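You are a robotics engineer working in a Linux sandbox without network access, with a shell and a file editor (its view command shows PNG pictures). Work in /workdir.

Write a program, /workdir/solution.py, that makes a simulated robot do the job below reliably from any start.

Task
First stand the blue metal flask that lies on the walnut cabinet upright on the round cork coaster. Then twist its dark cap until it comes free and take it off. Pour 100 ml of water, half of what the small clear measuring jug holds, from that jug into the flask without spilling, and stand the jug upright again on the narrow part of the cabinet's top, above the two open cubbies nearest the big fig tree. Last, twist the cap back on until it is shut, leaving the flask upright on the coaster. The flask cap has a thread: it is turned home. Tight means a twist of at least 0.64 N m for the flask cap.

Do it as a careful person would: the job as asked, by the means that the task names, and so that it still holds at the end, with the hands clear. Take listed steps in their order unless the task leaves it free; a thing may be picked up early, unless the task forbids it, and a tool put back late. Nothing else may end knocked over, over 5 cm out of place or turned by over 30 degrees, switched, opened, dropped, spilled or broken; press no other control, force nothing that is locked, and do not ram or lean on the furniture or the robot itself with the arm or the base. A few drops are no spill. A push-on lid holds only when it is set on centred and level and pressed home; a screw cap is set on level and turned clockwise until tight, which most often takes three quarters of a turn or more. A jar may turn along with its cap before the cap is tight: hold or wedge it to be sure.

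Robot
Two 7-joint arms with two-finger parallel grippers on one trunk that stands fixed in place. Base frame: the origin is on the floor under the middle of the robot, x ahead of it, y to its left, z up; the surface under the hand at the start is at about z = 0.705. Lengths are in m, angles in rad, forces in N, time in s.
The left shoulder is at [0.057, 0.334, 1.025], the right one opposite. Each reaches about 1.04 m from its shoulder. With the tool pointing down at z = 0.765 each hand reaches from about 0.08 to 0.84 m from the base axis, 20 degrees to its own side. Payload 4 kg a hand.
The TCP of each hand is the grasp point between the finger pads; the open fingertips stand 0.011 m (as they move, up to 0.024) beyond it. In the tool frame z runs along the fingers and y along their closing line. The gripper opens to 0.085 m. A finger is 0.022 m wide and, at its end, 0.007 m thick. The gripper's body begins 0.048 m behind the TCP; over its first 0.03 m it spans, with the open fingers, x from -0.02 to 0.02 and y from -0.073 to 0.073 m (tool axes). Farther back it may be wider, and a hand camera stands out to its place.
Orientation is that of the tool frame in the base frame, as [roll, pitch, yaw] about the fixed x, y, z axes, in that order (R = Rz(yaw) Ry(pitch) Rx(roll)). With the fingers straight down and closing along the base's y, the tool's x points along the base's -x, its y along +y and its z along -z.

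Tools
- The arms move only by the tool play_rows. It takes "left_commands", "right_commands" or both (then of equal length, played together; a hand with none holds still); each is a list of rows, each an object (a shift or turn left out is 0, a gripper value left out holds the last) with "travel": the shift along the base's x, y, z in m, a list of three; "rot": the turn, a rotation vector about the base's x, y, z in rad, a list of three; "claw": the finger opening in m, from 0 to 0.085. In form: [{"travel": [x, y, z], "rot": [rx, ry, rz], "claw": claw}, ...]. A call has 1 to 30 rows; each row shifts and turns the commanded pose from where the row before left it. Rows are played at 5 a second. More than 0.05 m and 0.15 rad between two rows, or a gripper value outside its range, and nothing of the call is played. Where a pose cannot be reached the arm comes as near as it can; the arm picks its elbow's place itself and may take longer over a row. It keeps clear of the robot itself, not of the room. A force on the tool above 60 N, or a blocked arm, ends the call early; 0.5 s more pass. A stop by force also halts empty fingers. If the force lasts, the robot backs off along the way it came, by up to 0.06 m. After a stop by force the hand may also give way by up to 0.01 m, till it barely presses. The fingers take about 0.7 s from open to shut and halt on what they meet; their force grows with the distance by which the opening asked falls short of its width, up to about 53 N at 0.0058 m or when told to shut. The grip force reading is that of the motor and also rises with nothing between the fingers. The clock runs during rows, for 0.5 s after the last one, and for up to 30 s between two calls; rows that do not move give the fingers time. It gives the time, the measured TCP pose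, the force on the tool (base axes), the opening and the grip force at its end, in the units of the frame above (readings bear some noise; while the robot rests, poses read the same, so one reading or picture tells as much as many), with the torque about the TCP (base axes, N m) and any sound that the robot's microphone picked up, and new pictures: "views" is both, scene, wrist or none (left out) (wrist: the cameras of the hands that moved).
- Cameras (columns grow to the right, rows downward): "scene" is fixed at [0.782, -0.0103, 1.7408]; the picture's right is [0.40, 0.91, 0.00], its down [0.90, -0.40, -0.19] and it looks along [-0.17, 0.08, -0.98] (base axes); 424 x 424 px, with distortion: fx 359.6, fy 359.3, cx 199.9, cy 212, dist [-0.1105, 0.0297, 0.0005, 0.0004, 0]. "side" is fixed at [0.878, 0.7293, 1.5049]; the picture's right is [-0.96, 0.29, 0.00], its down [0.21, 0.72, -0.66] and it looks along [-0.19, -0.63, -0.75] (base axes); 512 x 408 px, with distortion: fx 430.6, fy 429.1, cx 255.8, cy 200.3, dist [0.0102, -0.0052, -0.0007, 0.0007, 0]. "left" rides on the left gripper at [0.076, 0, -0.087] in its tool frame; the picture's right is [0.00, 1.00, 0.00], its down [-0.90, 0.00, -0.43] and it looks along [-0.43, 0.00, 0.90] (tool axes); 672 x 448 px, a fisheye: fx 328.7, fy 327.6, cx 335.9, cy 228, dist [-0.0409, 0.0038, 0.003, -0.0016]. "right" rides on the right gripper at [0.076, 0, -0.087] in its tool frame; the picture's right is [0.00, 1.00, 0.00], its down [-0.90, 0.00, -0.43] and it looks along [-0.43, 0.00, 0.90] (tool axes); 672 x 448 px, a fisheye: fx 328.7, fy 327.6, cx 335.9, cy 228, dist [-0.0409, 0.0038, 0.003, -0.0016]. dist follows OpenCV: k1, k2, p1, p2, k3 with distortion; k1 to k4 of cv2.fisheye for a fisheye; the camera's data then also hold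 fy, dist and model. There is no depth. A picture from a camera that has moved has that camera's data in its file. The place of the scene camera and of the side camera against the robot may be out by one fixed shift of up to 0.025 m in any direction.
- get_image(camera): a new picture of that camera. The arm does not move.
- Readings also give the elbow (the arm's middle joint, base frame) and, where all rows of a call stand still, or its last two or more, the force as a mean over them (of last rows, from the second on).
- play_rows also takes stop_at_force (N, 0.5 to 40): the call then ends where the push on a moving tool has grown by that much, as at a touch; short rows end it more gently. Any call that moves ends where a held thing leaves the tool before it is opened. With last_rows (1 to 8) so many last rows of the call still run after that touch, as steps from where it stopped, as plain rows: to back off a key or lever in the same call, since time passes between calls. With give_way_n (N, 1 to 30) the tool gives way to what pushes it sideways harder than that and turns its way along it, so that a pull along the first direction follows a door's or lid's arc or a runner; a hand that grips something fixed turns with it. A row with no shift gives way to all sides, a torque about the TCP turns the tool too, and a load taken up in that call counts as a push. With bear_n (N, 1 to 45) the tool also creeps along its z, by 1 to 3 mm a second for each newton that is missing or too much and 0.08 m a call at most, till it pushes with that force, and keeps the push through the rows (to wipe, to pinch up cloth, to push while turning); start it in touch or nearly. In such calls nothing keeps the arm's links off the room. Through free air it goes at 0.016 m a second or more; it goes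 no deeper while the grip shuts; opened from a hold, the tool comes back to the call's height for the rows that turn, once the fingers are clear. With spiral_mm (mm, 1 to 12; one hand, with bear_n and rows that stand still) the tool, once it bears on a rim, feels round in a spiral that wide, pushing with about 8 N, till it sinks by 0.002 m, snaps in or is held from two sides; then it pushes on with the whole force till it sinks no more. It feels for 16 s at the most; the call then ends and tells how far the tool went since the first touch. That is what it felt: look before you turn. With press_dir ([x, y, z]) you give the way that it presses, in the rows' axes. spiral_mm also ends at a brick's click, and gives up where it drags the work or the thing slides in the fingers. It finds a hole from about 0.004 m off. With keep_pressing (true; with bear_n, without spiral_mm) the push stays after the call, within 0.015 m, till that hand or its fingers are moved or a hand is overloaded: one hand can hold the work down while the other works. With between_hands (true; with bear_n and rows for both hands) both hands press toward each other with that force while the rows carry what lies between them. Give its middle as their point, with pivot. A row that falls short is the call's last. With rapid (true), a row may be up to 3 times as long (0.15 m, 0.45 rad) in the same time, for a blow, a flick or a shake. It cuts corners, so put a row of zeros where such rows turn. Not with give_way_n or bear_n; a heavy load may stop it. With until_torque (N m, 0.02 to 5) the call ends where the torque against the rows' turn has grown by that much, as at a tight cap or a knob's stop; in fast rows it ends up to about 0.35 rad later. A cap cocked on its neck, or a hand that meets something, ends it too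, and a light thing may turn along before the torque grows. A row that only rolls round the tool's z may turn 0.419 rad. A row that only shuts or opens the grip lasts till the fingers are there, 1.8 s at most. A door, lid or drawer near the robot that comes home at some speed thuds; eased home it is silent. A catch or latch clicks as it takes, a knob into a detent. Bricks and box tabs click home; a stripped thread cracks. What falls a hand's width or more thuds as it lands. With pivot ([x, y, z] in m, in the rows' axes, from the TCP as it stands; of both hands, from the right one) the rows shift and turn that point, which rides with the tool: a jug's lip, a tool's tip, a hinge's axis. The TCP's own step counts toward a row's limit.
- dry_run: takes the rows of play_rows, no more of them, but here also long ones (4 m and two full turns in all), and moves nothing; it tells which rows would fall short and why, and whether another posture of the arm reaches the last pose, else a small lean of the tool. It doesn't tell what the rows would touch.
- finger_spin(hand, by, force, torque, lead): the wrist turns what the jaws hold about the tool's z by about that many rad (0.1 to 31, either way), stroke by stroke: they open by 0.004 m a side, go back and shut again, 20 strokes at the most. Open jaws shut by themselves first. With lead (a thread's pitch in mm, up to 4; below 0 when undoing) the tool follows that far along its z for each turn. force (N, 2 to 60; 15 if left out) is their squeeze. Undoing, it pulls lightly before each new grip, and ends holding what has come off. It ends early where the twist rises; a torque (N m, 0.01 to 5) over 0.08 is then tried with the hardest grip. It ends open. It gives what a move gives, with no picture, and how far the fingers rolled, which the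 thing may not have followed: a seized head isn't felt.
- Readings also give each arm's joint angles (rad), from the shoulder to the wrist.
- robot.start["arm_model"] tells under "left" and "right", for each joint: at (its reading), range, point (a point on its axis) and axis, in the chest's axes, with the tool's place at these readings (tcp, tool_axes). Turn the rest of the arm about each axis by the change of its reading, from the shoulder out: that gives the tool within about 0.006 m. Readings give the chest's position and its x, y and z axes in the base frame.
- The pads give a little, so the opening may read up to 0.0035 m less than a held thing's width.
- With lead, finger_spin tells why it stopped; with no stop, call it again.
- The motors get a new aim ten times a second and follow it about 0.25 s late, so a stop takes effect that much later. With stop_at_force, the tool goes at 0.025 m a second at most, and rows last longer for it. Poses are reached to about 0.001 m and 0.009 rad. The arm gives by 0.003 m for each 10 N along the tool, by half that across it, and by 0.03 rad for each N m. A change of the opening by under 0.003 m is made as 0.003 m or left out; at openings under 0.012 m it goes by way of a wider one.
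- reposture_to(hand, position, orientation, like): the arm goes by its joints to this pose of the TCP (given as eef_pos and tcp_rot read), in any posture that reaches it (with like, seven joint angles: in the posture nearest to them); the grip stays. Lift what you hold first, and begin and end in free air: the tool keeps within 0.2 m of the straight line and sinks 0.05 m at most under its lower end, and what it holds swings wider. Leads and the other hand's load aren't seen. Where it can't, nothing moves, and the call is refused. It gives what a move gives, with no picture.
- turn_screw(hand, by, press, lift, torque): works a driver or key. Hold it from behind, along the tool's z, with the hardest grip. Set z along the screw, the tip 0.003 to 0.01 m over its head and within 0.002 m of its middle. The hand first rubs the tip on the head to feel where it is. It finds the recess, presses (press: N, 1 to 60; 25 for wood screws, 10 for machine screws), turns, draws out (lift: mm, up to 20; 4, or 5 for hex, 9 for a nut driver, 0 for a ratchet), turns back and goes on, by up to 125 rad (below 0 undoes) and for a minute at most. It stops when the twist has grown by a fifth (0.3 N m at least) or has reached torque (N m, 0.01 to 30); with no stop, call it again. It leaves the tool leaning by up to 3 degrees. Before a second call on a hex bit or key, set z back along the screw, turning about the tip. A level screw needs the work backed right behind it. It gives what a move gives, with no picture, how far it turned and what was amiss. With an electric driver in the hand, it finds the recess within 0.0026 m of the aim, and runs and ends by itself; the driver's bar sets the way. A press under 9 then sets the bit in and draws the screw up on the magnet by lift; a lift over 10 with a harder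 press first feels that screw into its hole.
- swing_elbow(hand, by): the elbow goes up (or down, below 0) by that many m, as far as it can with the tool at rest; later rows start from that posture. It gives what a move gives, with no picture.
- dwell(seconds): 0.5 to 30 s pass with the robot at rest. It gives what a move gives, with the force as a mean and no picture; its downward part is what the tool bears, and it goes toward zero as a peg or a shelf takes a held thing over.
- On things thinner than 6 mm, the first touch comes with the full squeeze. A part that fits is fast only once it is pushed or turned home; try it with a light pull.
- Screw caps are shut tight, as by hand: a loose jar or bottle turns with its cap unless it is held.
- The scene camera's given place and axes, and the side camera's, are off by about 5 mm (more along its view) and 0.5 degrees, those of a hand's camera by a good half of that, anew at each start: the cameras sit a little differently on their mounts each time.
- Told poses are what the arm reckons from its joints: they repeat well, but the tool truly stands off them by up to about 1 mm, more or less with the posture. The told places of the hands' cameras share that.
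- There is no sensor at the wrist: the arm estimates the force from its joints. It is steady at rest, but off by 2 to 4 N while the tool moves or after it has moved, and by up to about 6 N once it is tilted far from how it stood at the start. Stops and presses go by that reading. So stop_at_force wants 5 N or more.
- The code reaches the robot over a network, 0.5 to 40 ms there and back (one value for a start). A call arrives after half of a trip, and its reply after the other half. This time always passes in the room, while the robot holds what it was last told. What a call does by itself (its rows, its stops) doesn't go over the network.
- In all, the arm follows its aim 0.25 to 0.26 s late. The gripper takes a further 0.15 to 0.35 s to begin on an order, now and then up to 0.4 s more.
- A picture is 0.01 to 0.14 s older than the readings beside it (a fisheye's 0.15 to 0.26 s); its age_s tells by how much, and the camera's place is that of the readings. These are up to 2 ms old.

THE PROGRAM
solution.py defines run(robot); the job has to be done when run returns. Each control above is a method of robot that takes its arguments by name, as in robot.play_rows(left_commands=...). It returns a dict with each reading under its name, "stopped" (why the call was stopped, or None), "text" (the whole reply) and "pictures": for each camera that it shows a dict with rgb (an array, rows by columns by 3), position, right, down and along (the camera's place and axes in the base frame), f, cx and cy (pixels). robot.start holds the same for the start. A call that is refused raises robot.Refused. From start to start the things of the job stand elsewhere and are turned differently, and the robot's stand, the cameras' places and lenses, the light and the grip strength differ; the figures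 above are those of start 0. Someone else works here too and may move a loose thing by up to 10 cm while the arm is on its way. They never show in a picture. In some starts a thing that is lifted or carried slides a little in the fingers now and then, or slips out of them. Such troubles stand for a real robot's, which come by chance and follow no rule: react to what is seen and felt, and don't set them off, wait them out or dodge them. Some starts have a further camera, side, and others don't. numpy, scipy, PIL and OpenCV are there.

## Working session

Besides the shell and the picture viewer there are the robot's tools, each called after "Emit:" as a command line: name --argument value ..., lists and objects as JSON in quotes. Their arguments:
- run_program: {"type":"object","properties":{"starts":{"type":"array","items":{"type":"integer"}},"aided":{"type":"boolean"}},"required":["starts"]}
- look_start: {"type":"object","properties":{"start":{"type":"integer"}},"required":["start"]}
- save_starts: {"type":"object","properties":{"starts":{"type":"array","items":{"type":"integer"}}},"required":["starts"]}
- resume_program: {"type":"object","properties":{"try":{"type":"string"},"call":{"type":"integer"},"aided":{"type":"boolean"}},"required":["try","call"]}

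Start 0 reads:
time_s: 0.0
left_eef_pos: [0.5284, 0.3377, 1.0023]
left_tcp_rot: [3.142, 0.0, -3.142]
left_force: [0.0, 0.0, 0.0]
left_moment: [0.0, 0.0, 0.0]
left_opening: 0.0853
left_grip_force: 0.1
left_joint angles: [-0.642, 0.658, -1.117, 1.449, 0.592, 1.401, 2.651]
left_elbow: [0.257, 0.4889, 1.361]
right_eef_pos: [0.5254, -0.1398, 1.0108]
right_tcp_rot: [3.138, 0.002, 3.14]
right_force: [0.0, 0.0, 0.0]
right_moment: [0.0, 0.0, 0.0]
right_opening: 0.0853
right_grip_force: 0.2
right_joint angles: [-0.009, 0.583, -0.698, 1.311, 0.368, 1.374, 2.464]
right_elbow: [0.2879, -0.3391, 1.3792]
chest position: [-0.0001, -0.0, 1.0248]
chest axes: [[1.0, -0.0002, 0.0], [0.0002, 1.0, 0.0], [0.0, 0.0, 1.0]]
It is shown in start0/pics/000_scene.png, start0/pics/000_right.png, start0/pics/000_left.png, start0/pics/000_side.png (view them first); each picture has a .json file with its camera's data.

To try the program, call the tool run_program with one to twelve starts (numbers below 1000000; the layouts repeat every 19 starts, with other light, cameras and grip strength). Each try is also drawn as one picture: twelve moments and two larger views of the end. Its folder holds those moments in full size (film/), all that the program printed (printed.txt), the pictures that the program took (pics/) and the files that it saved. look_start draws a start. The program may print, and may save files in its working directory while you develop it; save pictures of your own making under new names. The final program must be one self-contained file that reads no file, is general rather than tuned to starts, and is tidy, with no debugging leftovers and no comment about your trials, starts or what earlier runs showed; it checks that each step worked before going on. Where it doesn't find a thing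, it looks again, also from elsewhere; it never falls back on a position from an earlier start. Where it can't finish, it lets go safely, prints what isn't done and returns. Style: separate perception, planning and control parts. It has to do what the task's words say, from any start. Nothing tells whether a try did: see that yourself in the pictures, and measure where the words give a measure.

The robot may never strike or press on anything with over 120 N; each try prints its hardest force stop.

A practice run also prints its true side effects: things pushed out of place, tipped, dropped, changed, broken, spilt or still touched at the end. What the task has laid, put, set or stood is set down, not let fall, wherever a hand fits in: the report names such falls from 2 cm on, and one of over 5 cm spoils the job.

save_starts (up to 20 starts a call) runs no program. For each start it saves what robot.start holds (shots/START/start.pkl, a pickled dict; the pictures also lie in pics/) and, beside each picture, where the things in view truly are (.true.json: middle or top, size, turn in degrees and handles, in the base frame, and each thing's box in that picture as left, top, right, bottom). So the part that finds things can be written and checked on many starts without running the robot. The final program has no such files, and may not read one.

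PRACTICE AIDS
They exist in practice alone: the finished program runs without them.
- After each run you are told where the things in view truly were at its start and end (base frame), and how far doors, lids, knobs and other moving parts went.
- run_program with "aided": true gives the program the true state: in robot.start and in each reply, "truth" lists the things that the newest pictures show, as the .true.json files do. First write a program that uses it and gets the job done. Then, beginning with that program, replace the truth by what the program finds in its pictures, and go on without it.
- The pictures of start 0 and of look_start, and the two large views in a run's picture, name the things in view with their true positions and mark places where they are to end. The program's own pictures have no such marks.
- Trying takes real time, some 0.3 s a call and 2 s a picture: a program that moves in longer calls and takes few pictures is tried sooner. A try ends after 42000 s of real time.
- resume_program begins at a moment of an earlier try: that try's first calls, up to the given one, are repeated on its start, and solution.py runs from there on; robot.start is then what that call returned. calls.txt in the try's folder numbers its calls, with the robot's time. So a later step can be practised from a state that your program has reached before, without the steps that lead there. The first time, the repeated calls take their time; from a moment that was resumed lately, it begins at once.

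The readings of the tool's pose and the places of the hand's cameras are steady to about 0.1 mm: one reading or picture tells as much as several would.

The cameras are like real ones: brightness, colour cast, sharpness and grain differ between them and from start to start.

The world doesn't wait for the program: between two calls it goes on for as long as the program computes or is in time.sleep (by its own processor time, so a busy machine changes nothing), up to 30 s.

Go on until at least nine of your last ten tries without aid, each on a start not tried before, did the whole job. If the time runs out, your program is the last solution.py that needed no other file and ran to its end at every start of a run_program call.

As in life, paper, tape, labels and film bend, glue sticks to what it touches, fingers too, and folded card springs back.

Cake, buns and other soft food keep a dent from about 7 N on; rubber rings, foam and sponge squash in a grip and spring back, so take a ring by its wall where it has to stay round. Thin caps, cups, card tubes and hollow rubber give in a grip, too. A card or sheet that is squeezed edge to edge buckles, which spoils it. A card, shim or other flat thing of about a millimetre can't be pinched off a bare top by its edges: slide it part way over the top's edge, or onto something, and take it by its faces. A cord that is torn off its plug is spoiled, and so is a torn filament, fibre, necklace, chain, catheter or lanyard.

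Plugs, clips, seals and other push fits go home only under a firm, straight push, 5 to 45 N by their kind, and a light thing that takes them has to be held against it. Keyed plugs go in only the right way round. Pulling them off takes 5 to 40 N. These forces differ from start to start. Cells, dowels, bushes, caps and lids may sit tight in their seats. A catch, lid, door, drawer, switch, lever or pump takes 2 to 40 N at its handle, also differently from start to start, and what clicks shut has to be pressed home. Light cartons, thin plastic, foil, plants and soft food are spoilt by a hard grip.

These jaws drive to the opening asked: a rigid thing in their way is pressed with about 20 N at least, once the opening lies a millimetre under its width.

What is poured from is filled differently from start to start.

```bash
cd /workdir; ls -laR . | head -50; nproc; free -g; python3 -V; python3 -c "import cv2, scipy, numpy; print(cv2.__version__, scipy.__version__, numpy.__version__)"; cat start0/pics/*.json
```

```text
.:
total 16
drwxr-xr-x  4 agent agent 4096 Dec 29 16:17 .
drwxr-xr-x 22 root  root  4096 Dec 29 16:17 ..
drwxr-xr-x  2 agent agent 4096 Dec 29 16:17 pics
drwxr-xr-x  3 agent agent 4096 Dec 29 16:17 start0

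./pics:
total 8
drwxr-xr-x 2 agent agent 4096 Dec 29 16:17 .
drwxr-xr-x 4 agent agent 4096 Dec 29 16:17 ..

./start0:
total 12
drwxr-xr-x 3 agent agent 4096 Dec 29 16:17 .
drwxr-xr-x 4 agent agent 4096 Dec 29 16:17 ..
drwxr-xr-x 2 agent agent 4096 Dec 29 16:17 pics

./start0/pics:
total 1276
drwxr-xr-x 2 agent agent   4096 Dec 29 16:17 .
drwxr-xr-x 3 agent agent   4096 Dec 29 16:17 ..
-rw-r--r-- 1 agent agent    265 Jan  1  1970 000_left.json
-rw-r--r-- 1 agent agent 315668 Jan  1  1970 000_left.png
-rw-r--r-- 1 agent agent    272 Jan  1  1970 000_right.json
-rw-r--r-- 1 agent agent 418378 Jan  1  1970 000_right.png
-rw-r--r-- 1 agent agent    273 Jan  1  1970 000_scene.json
-rw-r--r-- 1 agent agent 235049 Jan  1  1970 000_scene.png
-rw-r--r-- 1 agent agent    275 Jan  1  1970 000_side.json
-rw-r--r-- 1 agent agent 302319 Jan  1  1970 000_side.png
2
               total        used        free      shared  buff/cache   available
Mem:               3           0           3           0           0           3
Swap:              0           0           0
Python 3.13.15
4.12.0 1.16.1 2.3.5
{"position": [0.4531, 0.3384, 1.088], "right": [0.0, 1.0, 0.0005], "down": [0.9033, -0.0003, 0.429], "along": [0.429, 0.0005, -0.9033], "f": 328.7, "cx": 335.9, "cy": 228.0, "fy": 327.6, "dist": [-0.0409, 0.0038, 0.003, -0.0016], "model": "fisheye", "age_s": 0.206}{"position": [0.4496, -0.1404, 1.0977], "right": [0.0014, 1.0, 0.0031], "down": [0.9022, -0.0026, 0.4313], "along": [0.4313, 0.0022, -0.9022], "f": 328.7, "cx": 335.9, "cy": 228.0, "fy": 327.6, "dist": [-0.0409, 0.0038, 0.003, -0.0016], "model": "fisheye", "age_s": 0.184}{"position": [0.782, -0.0103, 1.7408], "right": [0.4037, 0.9149, 0.0], "down": [0.8982, -0.3964, -0.19], "along": [-0.1738, 0.0767, -0.9818], "f": 359.6, "cx":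 199.9, "cy": 212.0, "fy": 359.3, "dist": [-0.1105, 0.0297, 0.0005, 0.0004, 0], "model": "radial", "age_s": 0.055}{"position": [0.878, 0.7293, 1.5049], "right": [-0.9583, 0.2856, 0.0], "down": [0.2141, 0.7184, -0.6618], "along": [-0.189, -0.6343, -0.7497], "f": 430.6, "cx": 255.8, "cy": 200.3, "fy": 429.1, "dist": [0.0102, -0.0052, -0.0007, 0.0007, 0], "model": "radial", "age_s": 0.034}
```

View /workdir/start0/pics/000_scene.png

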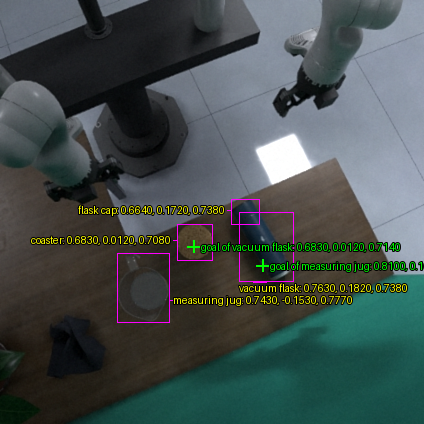

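View /workdir/start0/pics/000_side.png

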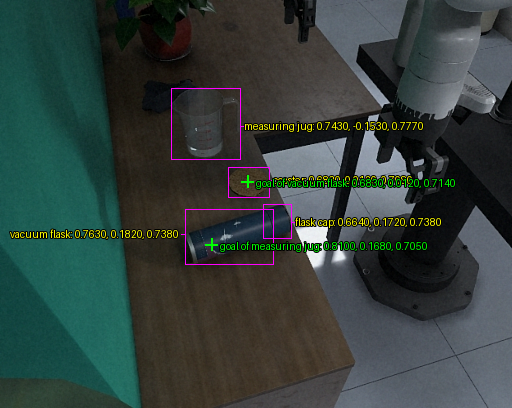

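View /workdir/start0/pics/000_left.png

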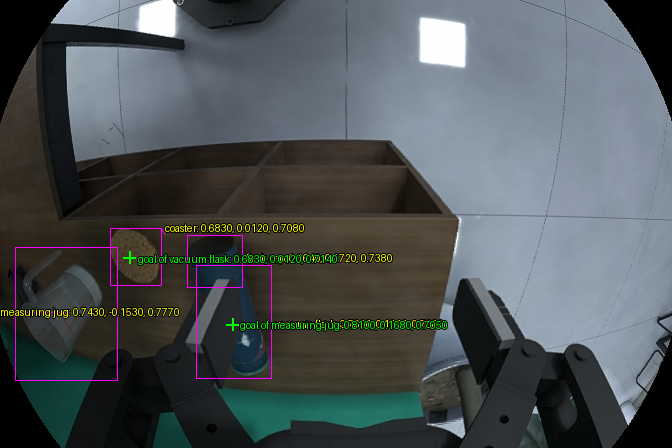

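View /workdir/start0/pics/000_right.png

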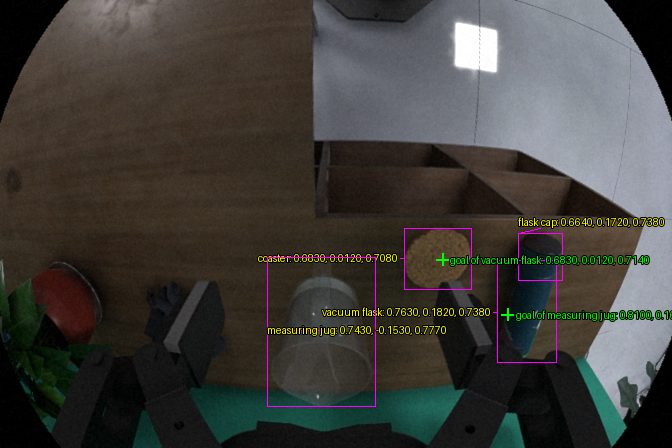

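Emit:
save_starts --starts '[0,1,2,3,4,5,6,7,8,9,10,11,12,13,14,15,16,17,18,19]'

```text
shots/0: start.pkl, pics/000_scene.true.json, pics/000_right.true.json, pics/000_left.true.json, pics/000_side.true.json
shots/1: start.pkl, pics/000_scene.true.json, pics/000_right.true.json, pics/000_left.true.json, pics/000_side.true.json
shots/2: start.pkl, pics/000_scene.true.json, pics/000_right.true.json, pics/000_left.true.json, pics/000_side.true.json
shots/3: start.pkl, pics/000_scene.true.json, pics/000_right.true.json, pics/000_left.true.json, pics/000_side.true.json
shots/4: start.pkl, pics/000_scene.true.json, pics/000_right.true.json, pics/000_left.true.json, pics/000_side.true.json
shots/5: start.pkl, pics/000_scene.true.json, pics/000_right.true.json, pics/000_left.true.json, pics/000_side.true.json
shots/6: start.pkl, pics/000_scene.true.json, pics/000_right.true.json, pics/000_left.true.json, pics/000_side.true.json
shots/7: start.pkl, pics/000_scene.true.json, pics/000_right.true.json, pics/000_left.true.json, pics/000_side.true.json
shots/8: start.pkl, pics/000_scene.true.json, pics/000_right.true.json, pics/000_left.true.json, pics/000_side.true.json
shots/9: start.pkl, pics/000_scene.true.json, pics/000_right.true.json, pics/000_left.true.json, pics/000_side.true.json
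shots/10: start.pkl, pics/000_scene.true.json, pics/000_right.true.json, pics/000_left.true.json, pics/000_side.true.json
shots/11: start.pkl, pics/000_scene.true.json, pics/000_right.true.json, pics/000_left.true.json, pics/000_side.true.json
shots/12: start.pkl, pics/000_scene.true.json, pics/000_right.true.json, pics/000_left.true.json, pics/000_side.true.json
shots/13: start.pkl, pics/000_scene.true.json, pics/000_right.true.json, pics/000_left.true.json, pics/000_side.true.json
shots/14: start.pkl, pics/000_scene.true.json, pics/000_right.true.json, pics/000_left.true.json, pics/000_side.true.json
shots/15: start.pkl, pics/000_scene.true.json, pics/000_right.true.json, pics/000_left.true.json, pics/000_side.true.json
shots/16: start.pkl, pics/000_scene.true.json, pics/000_right.true.json, pics/000_left.true.json, pics/000_side.true.json
shots/17: start.pkl, pics/000_scene.true.json, pics/000_right.true.json, pics/000_left.true.json, pics/000_side.true.json
shots/18: start.pkl, pics/000_scene.true.json, pics/000_right.true.json, pics/000_left.true.json, pics/000_side.true.json
shots/19: start.pkl, pics/000_scene.true.json, pics/000_right.true.json, pics/000_left.true.json, pics/000_side.true.json
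```

```bash
cd /workdir; ls shots/0 shots/0/pics; cat shots/0/pics/000_scene.true.json; echo; python3 -c "
import pickle
d=pickle.load(open('shots/0/start.pkl','rb'))
for k,v in d.items():
    if k=='pictures':
        for c,p in v.items(): print(c,{a:(b if a!='rgb' else b.shape) for a,b in p.items()})
    else: print(k,repr(v))
"
```

```text
shots/0:
pics
start.pkl

shots/0/pics:
000_left.json
000_left.png
000_left.true.json
000_right.json
000_right.png
000_right.true.json
000_scene.json
000_scene.png
000_scene.true.json
000_side.json
000_side.png
000_side.true.json
{"time_s": 0.0, "things": [{"name": "vacuum flask", "centre": [0.763, 0.182, 0.738], "size": [0.066, 0.066, 0.203], "yaw": 96.0, "tilt": 90, "foot_top_z": [0.7, 0.775], "box": [239, 212, 293, 281]}, {"name": "coaster", "centre": [0.683, 0.012, 0.708], "size": [0.1, 0.1, 0.006], "yaw": -175.0, "tilt": 0, "foot_top_z": [0.705, 0.711], "box": [177, 224, 212, 260]}, {"name": "measuring jug", "centre": [0.743, -0.153, 0.777], "size": [0.173, 0.12, 0.145], "yaw": 179.0, "tilt": 0, "foot_top_z": [0.705, 0.85], "handles": [[0.663, -0.152, 0.785]], "box": [117, 253, 169, 322]}, {"name": "narrow walnut top", "top": [0.81, 0.168, 0.705], "size": [0.653, 0.364], "yaw": -90.0}, {"name": "flask cap", "centre": [0.664, 0.172, 0.738], "size": [0.066, 0.066, 0.041], "yaw": 96.0, "tilt": 90, "foot_top_z": [0.7, 0.775], "box": [231, 199, 259, 224]}]}
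stopped None
text 'time_s: 0.0\nleft_eef_pos: [0.5284, 0.3377, 1.0023]\nleft_tcp_rot: [3.142, 0.0, -3.142]\nleft_force: [0.0, 0.0, 0.0]\nleft_moment: [0.0, 0.0, 0.0]\nleft_opening: 0.0853\nleft_grip_force: 0.1\nleft_joint angles: [-0.642, 0.658, -1.117, 1.449, 0.592, 1.401, 2.651]\nleft_elbow: [0.257, 0.4889, 1.361]\nright_eef_pos: [0.5254, -0.1398, 1.0108]\nright_tcp_rot: [3.138, 0.002, 3.14]\nright_force: [0.0, 0.0, 0.0]\nright_moment: [0.0, 0.0, 0.0]\nright_opening: 0.0853\nright_grip_force: 0.2\nright_joint angles: [-0.009, 0.583, -0.698, 1.311, 0.368, 1.374, 2.464]\nright_elbow: [0.2879, -0.3391, 1.3792]\nchest position: [-0.0001, -0.0, 1.0248]\nchest axes: [[1.0, -0.0002, 0.0], [0.0002, 1.0, 0.0], [0.0, 0.0, 1.0]]'
time_s 0.0
left_eef_pos [0.5284, 0.3377, 1.0023]
left_tcp_rot [3.142, 0.0, -3.142]
left_force [0.0, 0.0, 0.0]
left_moment [0.0, 0.0, 0.0]
left_opening 0.0853
left_grip_force 0.1
left_joint angles [-0.642, 0.658, -1.117, 1.449, 0.592, 1.401, 2.651]
left_elbow [0.257, 0.4889, 1.361]
right_eef_pos [0.5254, -0.1398, 1.0108]
right_tcp_rot [3.138, 0.002, 3.14]
right_force [0.0, 0.0, 0.0]
right_moment [0.0, 0.0, 0.0]
right_opening 0.0853
right_grip_force 0.2
right_joint angles [-0.009, 0.583, -0.698, 1.311, 0.368, 1.374, 2.464]
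right_elbow [0.2879, -0.3391, 1.3792]
chest position [-0.0001, -0.0, 1.0248]
chest axes [[1.0, -0.0002, 0.0], [0.0002, 1.0, 0.0], [0.0, 0.0, 1.0]]
scene {'position': array([ 0.782 , -0.0103,  1.7408]), 'right': array([0.4037, 0.9149, 0.    ]), 'down': array([ 0.8982, -0.3964, -0.19  ]), 'along': array([-0.1738,  0.0767, -0.9818]), 'f': 359.6, 'cx': 199.9, 'cy': 212.0, 'fy': 359.3, 'dist': array([-0.1105,  0.0297,  0.0005,  0.0004,  0.    ]), 'model': 'radial', 'age_s': 0.055, 'rgb': (424, 424, 3)}
right {'position': array([ 0.4496, -0.1404,  1.0977]), 'right': array([0.0014, 1.    , 0.0031]), 'down': array([ 0.9022, -0.0026,  0.4313]), 'along': array([ 0.4313,  0.0022, -0.9022]), 'f': 328.7, 'cx': 335.9, 'cy': 228.0, 'fy': 327.6, 'dist': array([-0.0409,  0.0038,  0.003 , -0.0016]), 'model': 'fisheye', 'age_s': 0.184, 'rgb': (448, 672, 3)}
left {'position': array([0.4531, 0.3384, 1.088 ]), 'right': array([0.e+00, 1.e+00, 5.e-04]), 'down': array([ 9.033e-01, -3.000e-04,  4.290e-01]), 'along': array([ 4.290e-01,  5.000e-04, -9.033e-01]), 'f': 328.7, 'cx': 335.9, 'cy': 228.0, 'fy': 327.6, 'dist': array([-0.0409,  0.0038,  0.003 , -0.0016]), 'model': 'fisheye', 'age_s': 0.206, 'rgb': (448, 672, 3)}
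side {'position': array([0.878 , 0.7293, 1.5049]), 'right': array([-0.9583,  0.2856,  0.    ]), 'down': array([ 0.2141,  0.7184, -0.6618]), 'along': array([-0.189 , -0.6343, -0.7497]), 'f': 430.6, 'cx': 255.8, 'cy': 200.3, 'fy': 429.1, 'dist': array([ 0.0102, -0.0052, -0.0007,  0.0007,  0.    ]), 'model': 'radial', 'age_s': 0.034, 'rgb': (408, 512, 3)}
arm_model {'left': {'at': [-0.64298, 0.65816, -1.11771, 1.44827, 0.59184, 1.40098, 2.65185], 'range': [[-3.05433, 3.05433], [-2.19911, 2.19911], [-3.05433, 3.05433], [0.03491, 2.53073], [-3.05433, 3.05433], [-2.04204, 2.04204], [-3.05433, 3.05433]], 'point': [[0.06, 0.33, -0.1284], [0.0568, 0.3343, 0.0], [0.1559, 0.4165, 0.1664], [0.257, 0.4887, 0.3364], [0.4363, 0.3872, 0.3047], [0.5284, 0.338, 0.2868], [0.5283, 0.3378, 0.1193]], 'axis': [[0.0, 0.0, -1.0], [-0.5995, 0.8003, 0.0], [0.4895, 0.3667, 0.7911], [0.3068, 0.7769, -0.5499], [0.87, -0.4632, -0.169], [0.47, 0.8827, -0.0001], [0.0, -0.0001, -1.0]], 'slides': [False, False, False, False, False, False, False], 'tcp': [0.5283, 0.3378, -0.0227], 'tool_axes': [[-1.0, -0.0004, 0.0], [-0.0004, 1.0, -0.0001], [0.0, -0.0001, -1.0]]}, 'right': {'at': [-0.00908, 0.58207, -0.69866, 1.31057, 0.36792, 1.37427, 2.46406], 'range': [[-3.05433, 3.05433], [-2.19911, 2.19911], [-3.05433, 3.05433], [0.03491, 2.53073], [-3.05433, 3.05433], [-2.04204, 2.04204], [-3.05433, 3.05433]], 'point': [[0.06, -0.33, -0.1284], [0.06, -0.3354, 0.0], [0.1756, -0.3428, 0.1757], [0.2878, -0.3389, 0.3537], [0.4439, -0.2059, 0.316], [0.5249, -0.1407, 0.2957], [0.5251, -0.1401, 0.1282]], 'axis': [[0.0, 0.0, 1.0], [0.009, 1.0, 0.0], [-0.5497, 0.005, -0.8353], [-0.5303, 0.7705, 0.3536], [-0.7651, -0.6146, 0.1919], [-0.6262, 0.7797, 0.0007], [-0.0023, -0.0027, 1.0]], 'slides': [False, False, False, False, False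, False, False], 'tcp': [0.5255, -0.1397, -0.0138], 'tool_axes': [[-1.0, 0.001, -0.0023], [0.001, 1.0, 0.0027], [0.0023, 0.0027, -1.0]]}}
```

```bash
cd /workdir; cat > lst.py <<'E'
import pickle, json, glob, sys
import numpy as np
for s in map(int, sys.argv[1:]):
    d=pickle.load(open(f'shots/{s}/start.pkl','rb'))
    T={}
    for f in glob.glob(f'shots/{s}/pics/*.true.json'):
        for t in json.load(open(f))['things']: T[t['name']]=t
    print('==',s, list(d['pictures']), d['left_eef_pos'], d['right_eef_pos'], d['chest position'])
    for n,t in sorted(T.items()):
        print('   ',n, t.get('centre',t.get('top')), t['size'], t['yaw'], t.get('tilt'), t.get('handles',''))
E
python3 lst.py $(seq 0 19)
```

```text
== 0 ['scene', 'right', 'left', 'side'] [0.5284, 0.3377, 1.0023] [0.5254, -0.1398, 1.0108] [-0.0001, -0.0, 1.0248]
    coaster [0.683, 0.012, 0.708] [0.1, 0.1, 0.006] -175.0 0 
    flask cap [0.664, 0.172, 0.738] [0.066, 0.066, 0.041] 96.0 90 
    measuring jug [0.743, -0.153, 0.777] [0.173, 0.12, 0.145] 179.0 0 [[0.663, -0.152, 0.785]]
    narrow walnut top [0.81, 0.168, 0.705] [0.653, 0.364] -90.0 None 
    vacuum flask [0.763, 0.182, 0.738] [0.066, 0.066, 0.203] 96.0 90 
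== 1 ['scene', 'right', 'left', 'side'] [0.4753, 0.2636, 1.0367] [0.498, -0.2161, 1.0153] [-0.0, -0.0, 1.0248]
    coaster [0.844, -0.075, 0.708] [0.1, 0.1, 0.006] 179.0 0 
    measuring jug [0.822, -0.241, 0.777] [0.173, 0.12, 0.145] -17.0 0 [[0.899, -0.264, 0.785]]
    narrow walnut top [0.91, 0.068, 0.705] [0.653, 0.364] -90.0 None 
    vacuum flask [0.863, 0.082, 0.738] [0.066, 0.066, 0.203] 96.0 90 
== 2 ['scene', 'right', 'left', 'side'] [0.4763, 0.262, 1.0637] [0.4306, -0.1618, 1.0765] [-0.0003, 0.0001, 1.0249]
    coaster [0.775, -0.007, 0.708] [0.1, 0.1, 0.006] -19.0 0 
    measuring jug [0.975, -0.073, 0.777] [0.173, 0.12, 0.145] 116.0 0 [[0.94, -0.001, 0.785]]
    narrow walnut top [0.91, 0.119, 0.705] [0.653, 0.364] -90.0 None 
    vacuum flask [0.863, 0.132, 0.738] [0.066, 0.066, 0.203] 96.0 90 
== 3 ['scene', 'right', 'left', 'side'] [0.522, 0.2491, 1.0257] [0.4829, -0.2494, 1.0453] [0.0002, 0.0002, 1.025]
    coaster [0.699, -0.226, 0.708] [0.1, 0.1, 0.006] -157.0 0 
    flask cap [0.664, 0.072, 0.738] [0.066, 0.066, 0.041] 96.0 90 
    measuring jug [0.901, -0.113, 0.777] [0.173, 0.12, 0.145] 159.0 0 [[0.826, -0.084, 0.785]]
    narrow walnut top [0.81, 0.068, 0.705] [0.653, 0.364] -90.0 None 
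    vacuum flask [0.763, 0.082, 0.738] [0.066, 0.066, 0.203] 96.0 90 
== 4 ['scene', 'right', 'left', 'side'] [0.551, 0.3002, 0.9747] [0.4942, -0.2263, 0.9931] [-0.0, 0.0002, 1.0249]
    coaster [0.798, -0.176, 0.708] [0.1, 0.1, 0.006] -13.0 0 
    flask cap [0.714, 0.122, 0.738] [0.066, 0.066, 0.041] 96.0 90 
    measuring jug [0.964, -0.107, 0.777] [0.173, 0.12, 0.145] 176.0 0 [[0.884, -0.101, 0.785]]
    vacuum flask [0.813, 0.132, 0.738] [0.066, 0.066, 0.203] 96.0 90 
== 5 ['scene', 'right', 'left', 'side'] [0.4595, 0.2902, 1.0738] [0.5342, -0.0988, 0.9962] [0.0002, -0.0, 1.0249]
    coaster [0.864, 0.033, 0.708] [0.1, 0.1, 0.006] 110.0 0 
    flask cap [0.714, 0.173, 0.738] [0.066, 0.066, 0.041] 96.0 90 
    measuring jug [0.803, -0.155, 0.777] [0.173, 0.12, 0.145] 75.0 0 [[0.823, -0.077, 0.785]]
    narrow walnut top [0.86, 0.169, 0.705] [0.653, 0.364] -90.0 None 
    vacuum flask [0.813, 0.182, 0.738] [0.066, 0.066, 0.203] 96.0 90 
== 6 ['scene', 'right', 'left', 'side'] [0.4948, 0.3098, 0.9963] [0.4445, -0.1179, 1.0581] [0.0002, -0.0, 1.0247]
    coaster [0.971, -0.07, 0.708] [0.1, 0.1, 0.006] -99.0 0 
    flask cap [0.764, 0.123, 0.738] [0.066, 0.066, 0.041] 96.0 90 
    measuring jug [0.813, -0.185, 0.777] [0.173, 0.12, 0.145] -89.0 0 [[0.814, -0.265, 0.785]]
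    narrow walnut top [0.91, 0.119, 0.705] [0.653, 0.364] -90.0 None 
    vacuum flask [0.863, 0.132, 0.738] [0.066, 0.066, 0.203] 96.0 90 
== 7 ['scene', 'right', 'left', 'side'] [0.538, 0.3219, 0.9826] [0.5078, -0.1937, 1.0325] [-0.0002, 0.0, 1.0247]
    coaster [0.749, 0.016, 0.708] [0.1, 0.1, 0.006] 96.0 0 
    flask cap [0.714, 0.172, 0.738] [0.066, 0.066, 0.041] 96.0 90 
    measuring jug [0.903, -0.149, 0.777] [0.173, 0.12, 0.145] 71.0 0 [[0.929, -0.073, 0.785]]
    narrow walnut top [0.86, 0.168, 0.705] [0.653, 0.364] -90.0 None 
    vacuum flask [0.813, 0.182, 0.738] [0.066, 0.066, 0.203] 96.0 90 
== 8 ['scene', 'right', 'left', 'side'] [0.5338, 0.3294, 1.0048] [0.5125, -0.1818, 1.026] [0.0001, 0.0, 1.0248]
    coaster [0.742, -0.064, 0.708] [0.1, 0.1, 0.006] 118.0 0 
    flask cap [0.664, 0.172, 0.738] [0.066, 0.066, 0.041] 96.0 90 
    measuring jug [0.928, -0.123, 0.777] [0.173, 0.12, 0.145] 52.0 0 [[0.978, -0.06, 0.785]]
    narrow walnut top [0.81, 0.168, 0.705] [0.653, 0.364] -90.0 None 
    vacuum flask [0.763, 0.182, 0.738] [0.066, 0.066, 0.203] 96.0 90 
== 9 ['scene', 'right', 'left', 'side'] [0.4863, 0.2426, 1.0162] [0.4964, -0.2225, 1.0601] [-0.0001, -0.0001, 1.0247]
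    coaster [0.916, -0.034, 0.708] [0.1, 0.1, 0.006] 85.0 0 
    flask cap [0.714, 0.072, 0.738] [0.066, 0.066, 0.041] 96.0 90 
    measuring jug [0.854, -0.18, 0.777] [0.173, 0.12, 0.145] 13.0 0 [[0.933, -0.162, 0.785]]
    narrow walnut top [0.86, 0.068, 0.705] [0.653, 0.364] -90.0 None 
    vacuum flask [0.813, 0.082, 0.738] [0.066, 0.066, 0.203] 96.0 90 
== 10 ['scene', 'right', 'left', 'side'] [0.4972, 0.2195, 0.9797] [0.5294, -0.1228, 1.0071] [0.0001, 0.0001, 1.0248]
    coaster [0.957, -0.002, 0.708] [0.1, 0.1, 0.006] 113.0 0 
    flask cap [0.714, 0.122, 0.738] [0.066, 0.066, 0.041] 96.0 90 
    measuring jug [0.892, -0.175, 0.777] [0.173, 0.12, 0.145] 21.0 0 [[0.967, -0.147, 0.785]]
    narrow walnut top [0.86, 0.118, 0.705] [0.653, 0.364] -90.0 None 
    vacuum flask [0.813, 0.132, 0.738] [0.066, 0.066, 0.203] 96.0 90 
== 11 ['scene', 'right', 'left', 'side'] [0.5457, 0.3084, 0.9982] [0.5169, -0.1682, 1.032] [-0.0001, -0.0001, 1.0248]
    coaster [0.838, 0.059, 0.708] [0.1, 0.1, 0.006] -8.0 0 
    flask cap [0.664, 0.172, 0.738] [0.066, 0.066, 0.041] 96.0 90 
    measuring jug [0.798, -0.085, 0.777] [0.173, 0.12, 0.145] -172.0 0 [[0.718, -0.097, 0.785]]
    narrow walnut top [0.81, 0.168, 0.705] [0.653, 0.364] -90.0 None 
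    vacuum flask [0.763, 0.182, 0.738] [0.066, 0.066, 0.203] 96.0 90 
== 12 ['scene', 'right', 'left', 'side'] [0.4971, 0.5929, 1.0296] [0.3755, 0.0011, 1.0301] [-0.0, -0.0001, 1.0248]
    coaster [0.676, 0.695, 0.708] [0.1, 0.1, 0.006] -51.0 0 
    flask cap [0.453, 0.627, 0.738] [0.066, 0.066, 0.041] 141.0 90 
    measuring jug [0.612, 0.522, 0.777] [0.173, 0.12, 0.145] 101.0 0 [[0.596, 0.601, 0.785]]
    narrow walnut top [0.56, 0.728, 0.705] [0.653, 0.364] -45.0 None 
    vacuum flask [0.516, 0.704, 0.738] [0.066, 0.066, 0.203] 141.0 90 
== 13 ['scene', 'right', 'left', 'side'] [0.5106, 0.1844, 1.0317] [0.4894, -0.2365, 0.9924] [-0.0001, 0.0, 1.0247]
    coaster [0.78, -0.04, 0.708] [0.1, 0.1, 0.006] -90.0 0 
    flask cap [0.714, 0.072, 0.738] [0.066, 0.066, 0.041] 96.0 90 
    measuring jug [0.842, -0.205, 0.777] [0.173, 0.12, 0.145] -28.0 0 [[0.913, -0.242, 0.785]]
    narrow walnut top [0.86, 0.068, 0.705] [0.653, 0.364] -90.0 None 
    vacuum flask [0.813, 0.082, 0.738] [0.066, 0.066, 0.203] 96.0 90 
== 14 ['scene', 'right', 'left', 'side'] [0.4877, 0.2389, 1.0461] [0.5078, -0.1932, 1.0185] [0.0, -0.0, 1.0246]
    coaster [0.748, 0.0, 0.708] [0.1, 0.1, 0.006] 2.0 0 
    flask cap [0.714, 0.123, 0.738] [0.066, 0.066, 0.041] 96.0 90 
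    measuring jug [0.891, -0.155, 0.777] [0.173, 0.12, 0.145] -21.0 0 [[0.966, -0.184, 0.785]]
    narrow walnut top [0.86, 0.119, 0.705] [0.653, 0.364] -90.0 None 
    vacuum flask [0.813, 0.132, 0.738] [0.066, 0.066, 0.203] 96.0 90 
== 15 ['scene', 'right', 'left', 'side'] [0.464, 0.2842, 1.016] [0.4918, -0.2301, 0.9862] [-0.0, -0.0002, 1.0249]
    coaster [0.724, -0.162, 0.708] [0.1, 0.1, 0.006] -72.0 0 
    flask cap [0.714, 0.122, 0.738] [0.066, 0.066, 0.041] 96.0 90 
    measuring jug [0.918, -0.199, 0.777] [0.173, 0.12, 0.145] -122.0 0 [[0.876, -0.267, 0.785]]
    narrow walnut top [0.86, 0.118, 0.705] [0.653, 0.364] -90.0 None 
    vacuum flask [0.813, 0.132, 0.738] [0.066, 0.066, 0.203] 96.0 90 
== 16 ['scene', 'right', 'left', 'side'] [0.432, 0.1568, 1.055] [0.519, -0.1606, 1.0067] [0.0, 0.0, 1.0248]
    coaster [0.738, -0.055, 0.708] [0.1, 0.1, 0.006] 164.0 0 
    flask cap [0.714, 0.072, 0.738] [0.066, 0.066, 0.041] 96.0 90 
    measuring jug [0.831, -0.238, 0.777] [0.173, 0.12, 0.145] -130.0 0 [[0.779, -0.3, 0.785]]
    narrow walnut top [0.86, 0.068, 0.705] [0.653, 0.364] -90.0 None 
    vacuum flask [0.813, 0.082, 0.738] [0.066, 0.066, 0.203] 96.0 90 
== 17 ['scene', 'right', 'left', 'side'] [0.4542, 0.3001, 1.0484] [0.5358, -0.0913, 1.0155] [0.0, 0.0002, 1.0248]
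    coaster [0.821, 0.05, 0.708] [0.1, 0.1, 0.006] -137.0 0 
    flask cap [0.664, 0.173, 0.738] [0.066, 0.066, 0.041] 96.0 90 
    measuring jug [0.856, -0.12, 0.777] [0.173, 0.12, 0.145] 179.0 0 [[0.776, -0.119, 0.785]]
    narrow walnut top [0.81, 0.169, 0.705] [0.653, 0.364] -90.0 None 
    vacuum flask [0.763, 0.182, 0.738] [0.066, 0.066, 0.203] 96.0 90 
== 18 ['scene', 'right', 'left', 'side'] [0.505, 0.201, 0.9976] [0.5063, -0.1971, 0.9968] [-0.0, 0.0001, 1.0248]
    coaster [0.757, -0.046, 0.708] [0.1, 0.1, 0.006] 74.0 0 
    flask cap [0.714, 0.073, 0.738] [0.066, 0.066, 0.041] 96.0 90 
    measuring jug [0.814, -0.266, 0.777] [0.173, 0.12, 0.145] -105.0 0 [[0.794, -0.344, 0.785]]
    vacuum flask [0.813, 0.082, 0.738] [0.066, 0.066, 0.203] 96.0 90 
== 19 ['scene', 'right', 'left', 'side'] [0.4763, 0.2619, 1.0622] [0.4467, -0.1105, 1.0421] [0.0001, 0.0001, 1.0247]
    coaster [0.683, 0.012, 0.708] [0.1, 0.1, 0.006] -175.0 0 
    flask cap [0.664, 0.173, 0.738] [0.066, 0.066, 0.041] 96.0 90 
    measuring jug [0.743, -0.153, 0.777] [0.173, 0.12, 0.145] 179.0 0 [[0.663, -0.152, 0.785]]
    narrow walnut top [0.81, 0.169, 0.705] [0.653, 0.364] -90.0 None 
    vacuum flask [0.763, 0.182, 0.738] [0.066, 0.066, 0.203] 96.0 90 
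```

```bash
cd /workdir; cat > mont.py <<'E'
import pickle, sys, numpy as np, cv2
cam=sys.argv[1]; out=sys.argv[2]; ncol=int(sys.argv[3])
ims=[]
for s in map(int, sys.argv[4:]):
    d=pickle.load(open(f'shots/{s}/start.pkl','rb'))
    im=d['pictures'][cam]['rgb'][...,::-1].copy()
    cv2.putText(im,str(s),(5,20),0,0.7,(0,255,255),2)
    ims.append(im)
H=max(i.shape[0] for i in ims);W=max(i.shape[1] for i in ims)
ims=[cv2.copyMakeBorder(i,0,H-i.shape[0],0,W-i.shape[1],0) for i in ims]
while len(ims)%ncol: ims.append(ims[0]*0)
cv2.imwrite(out,np.vstack([np.hstack(ims[i:i+ncol]) for i in range(0,len(ims),ncol)]))
E
mkdir -p v; python3 mont.py scene v/m1.png 4 $(seq 0 11); python3 mont.py scene v/m2.png 4 $(seq 12 19)
```

```text
(no output)
```

View /workdir/v/m1.png

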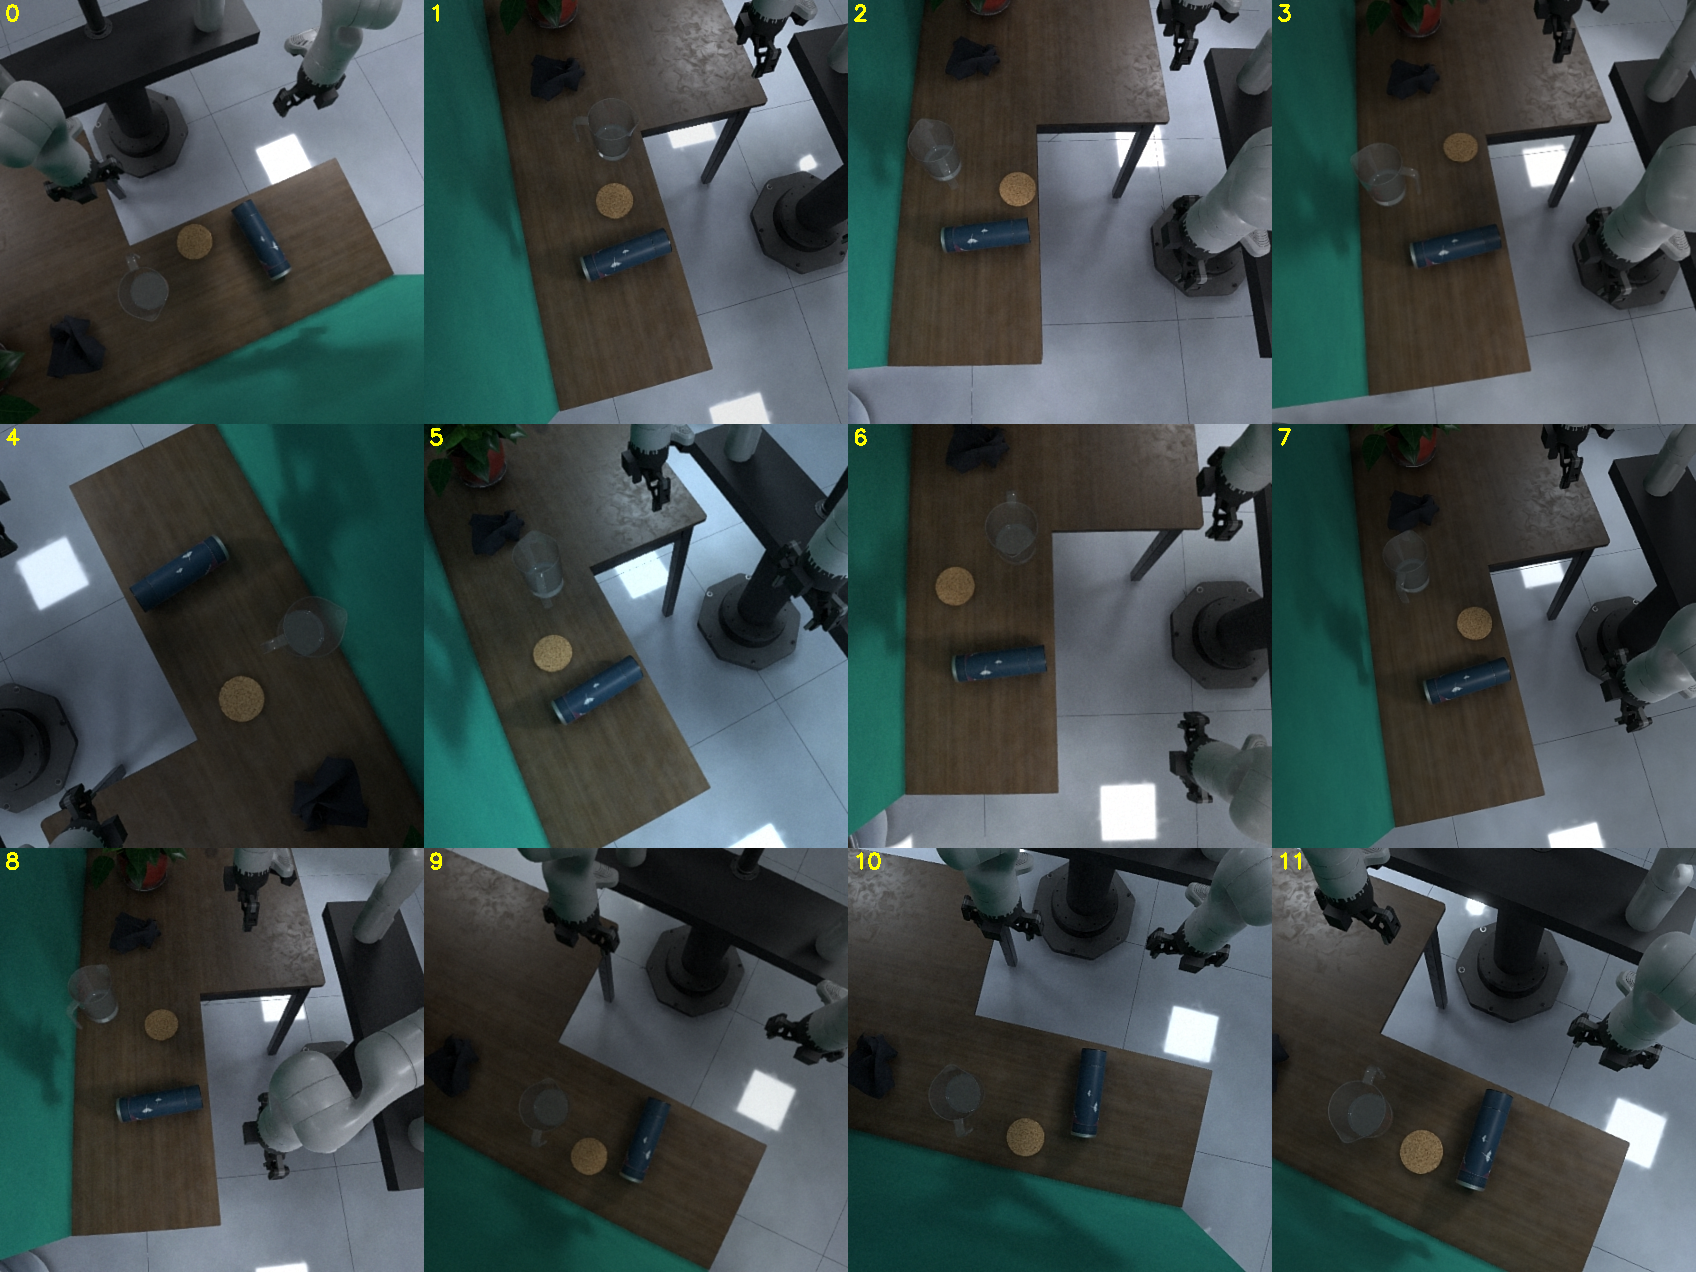

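View /workdir/v/m2.png

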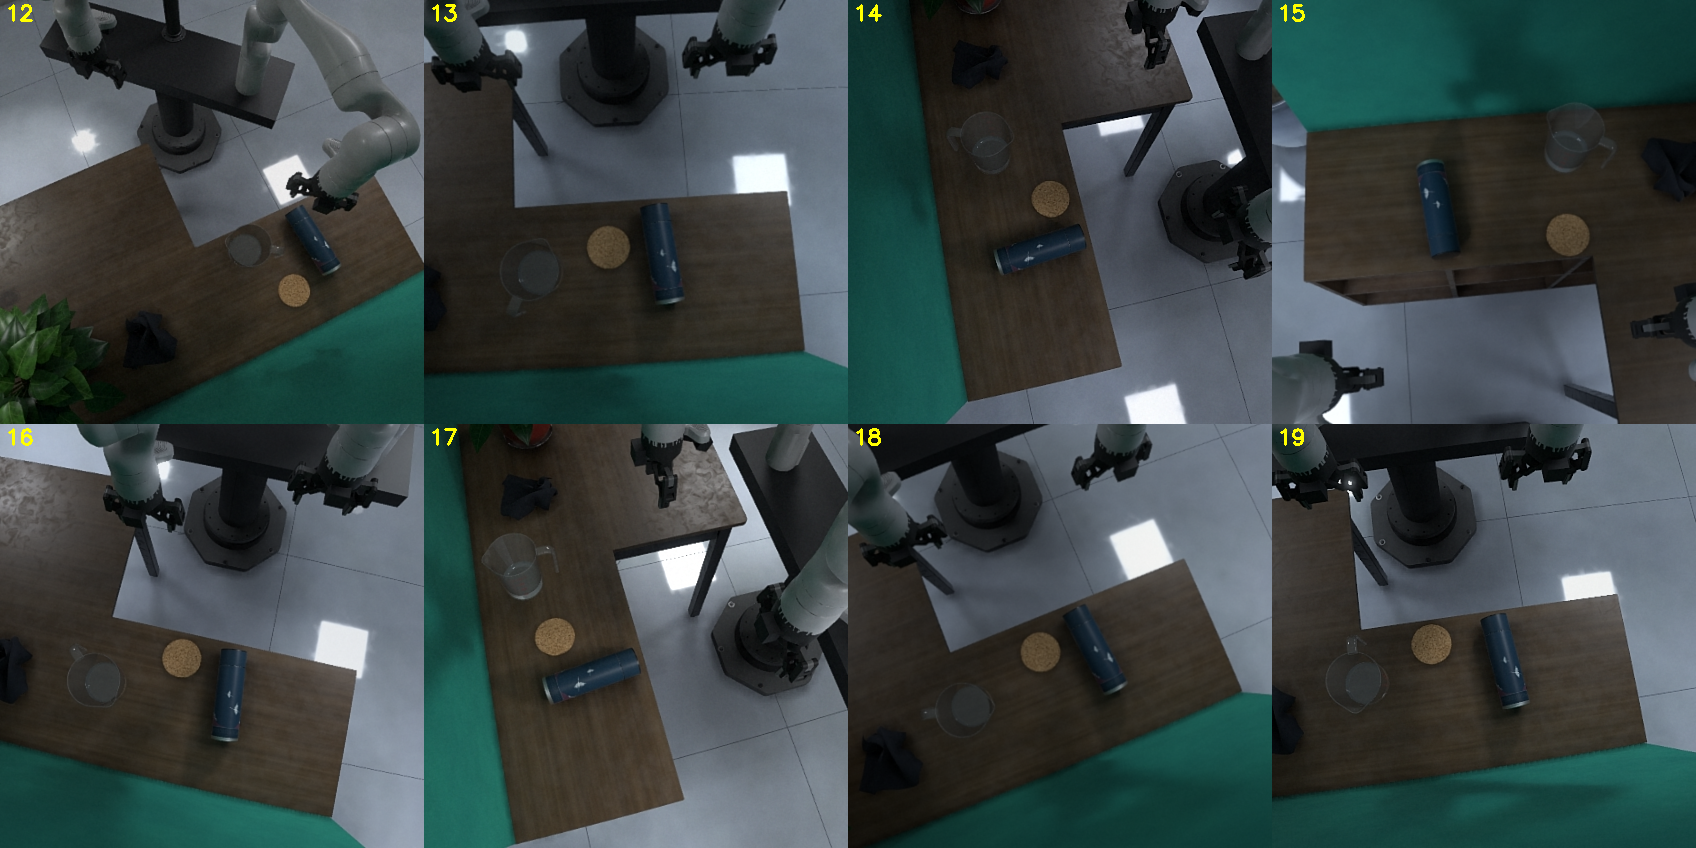

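```bash
cd /workdir; python3 mont.py side v/m3.png 3 1 2 4 6 9 12
```

```text
(no output)
```

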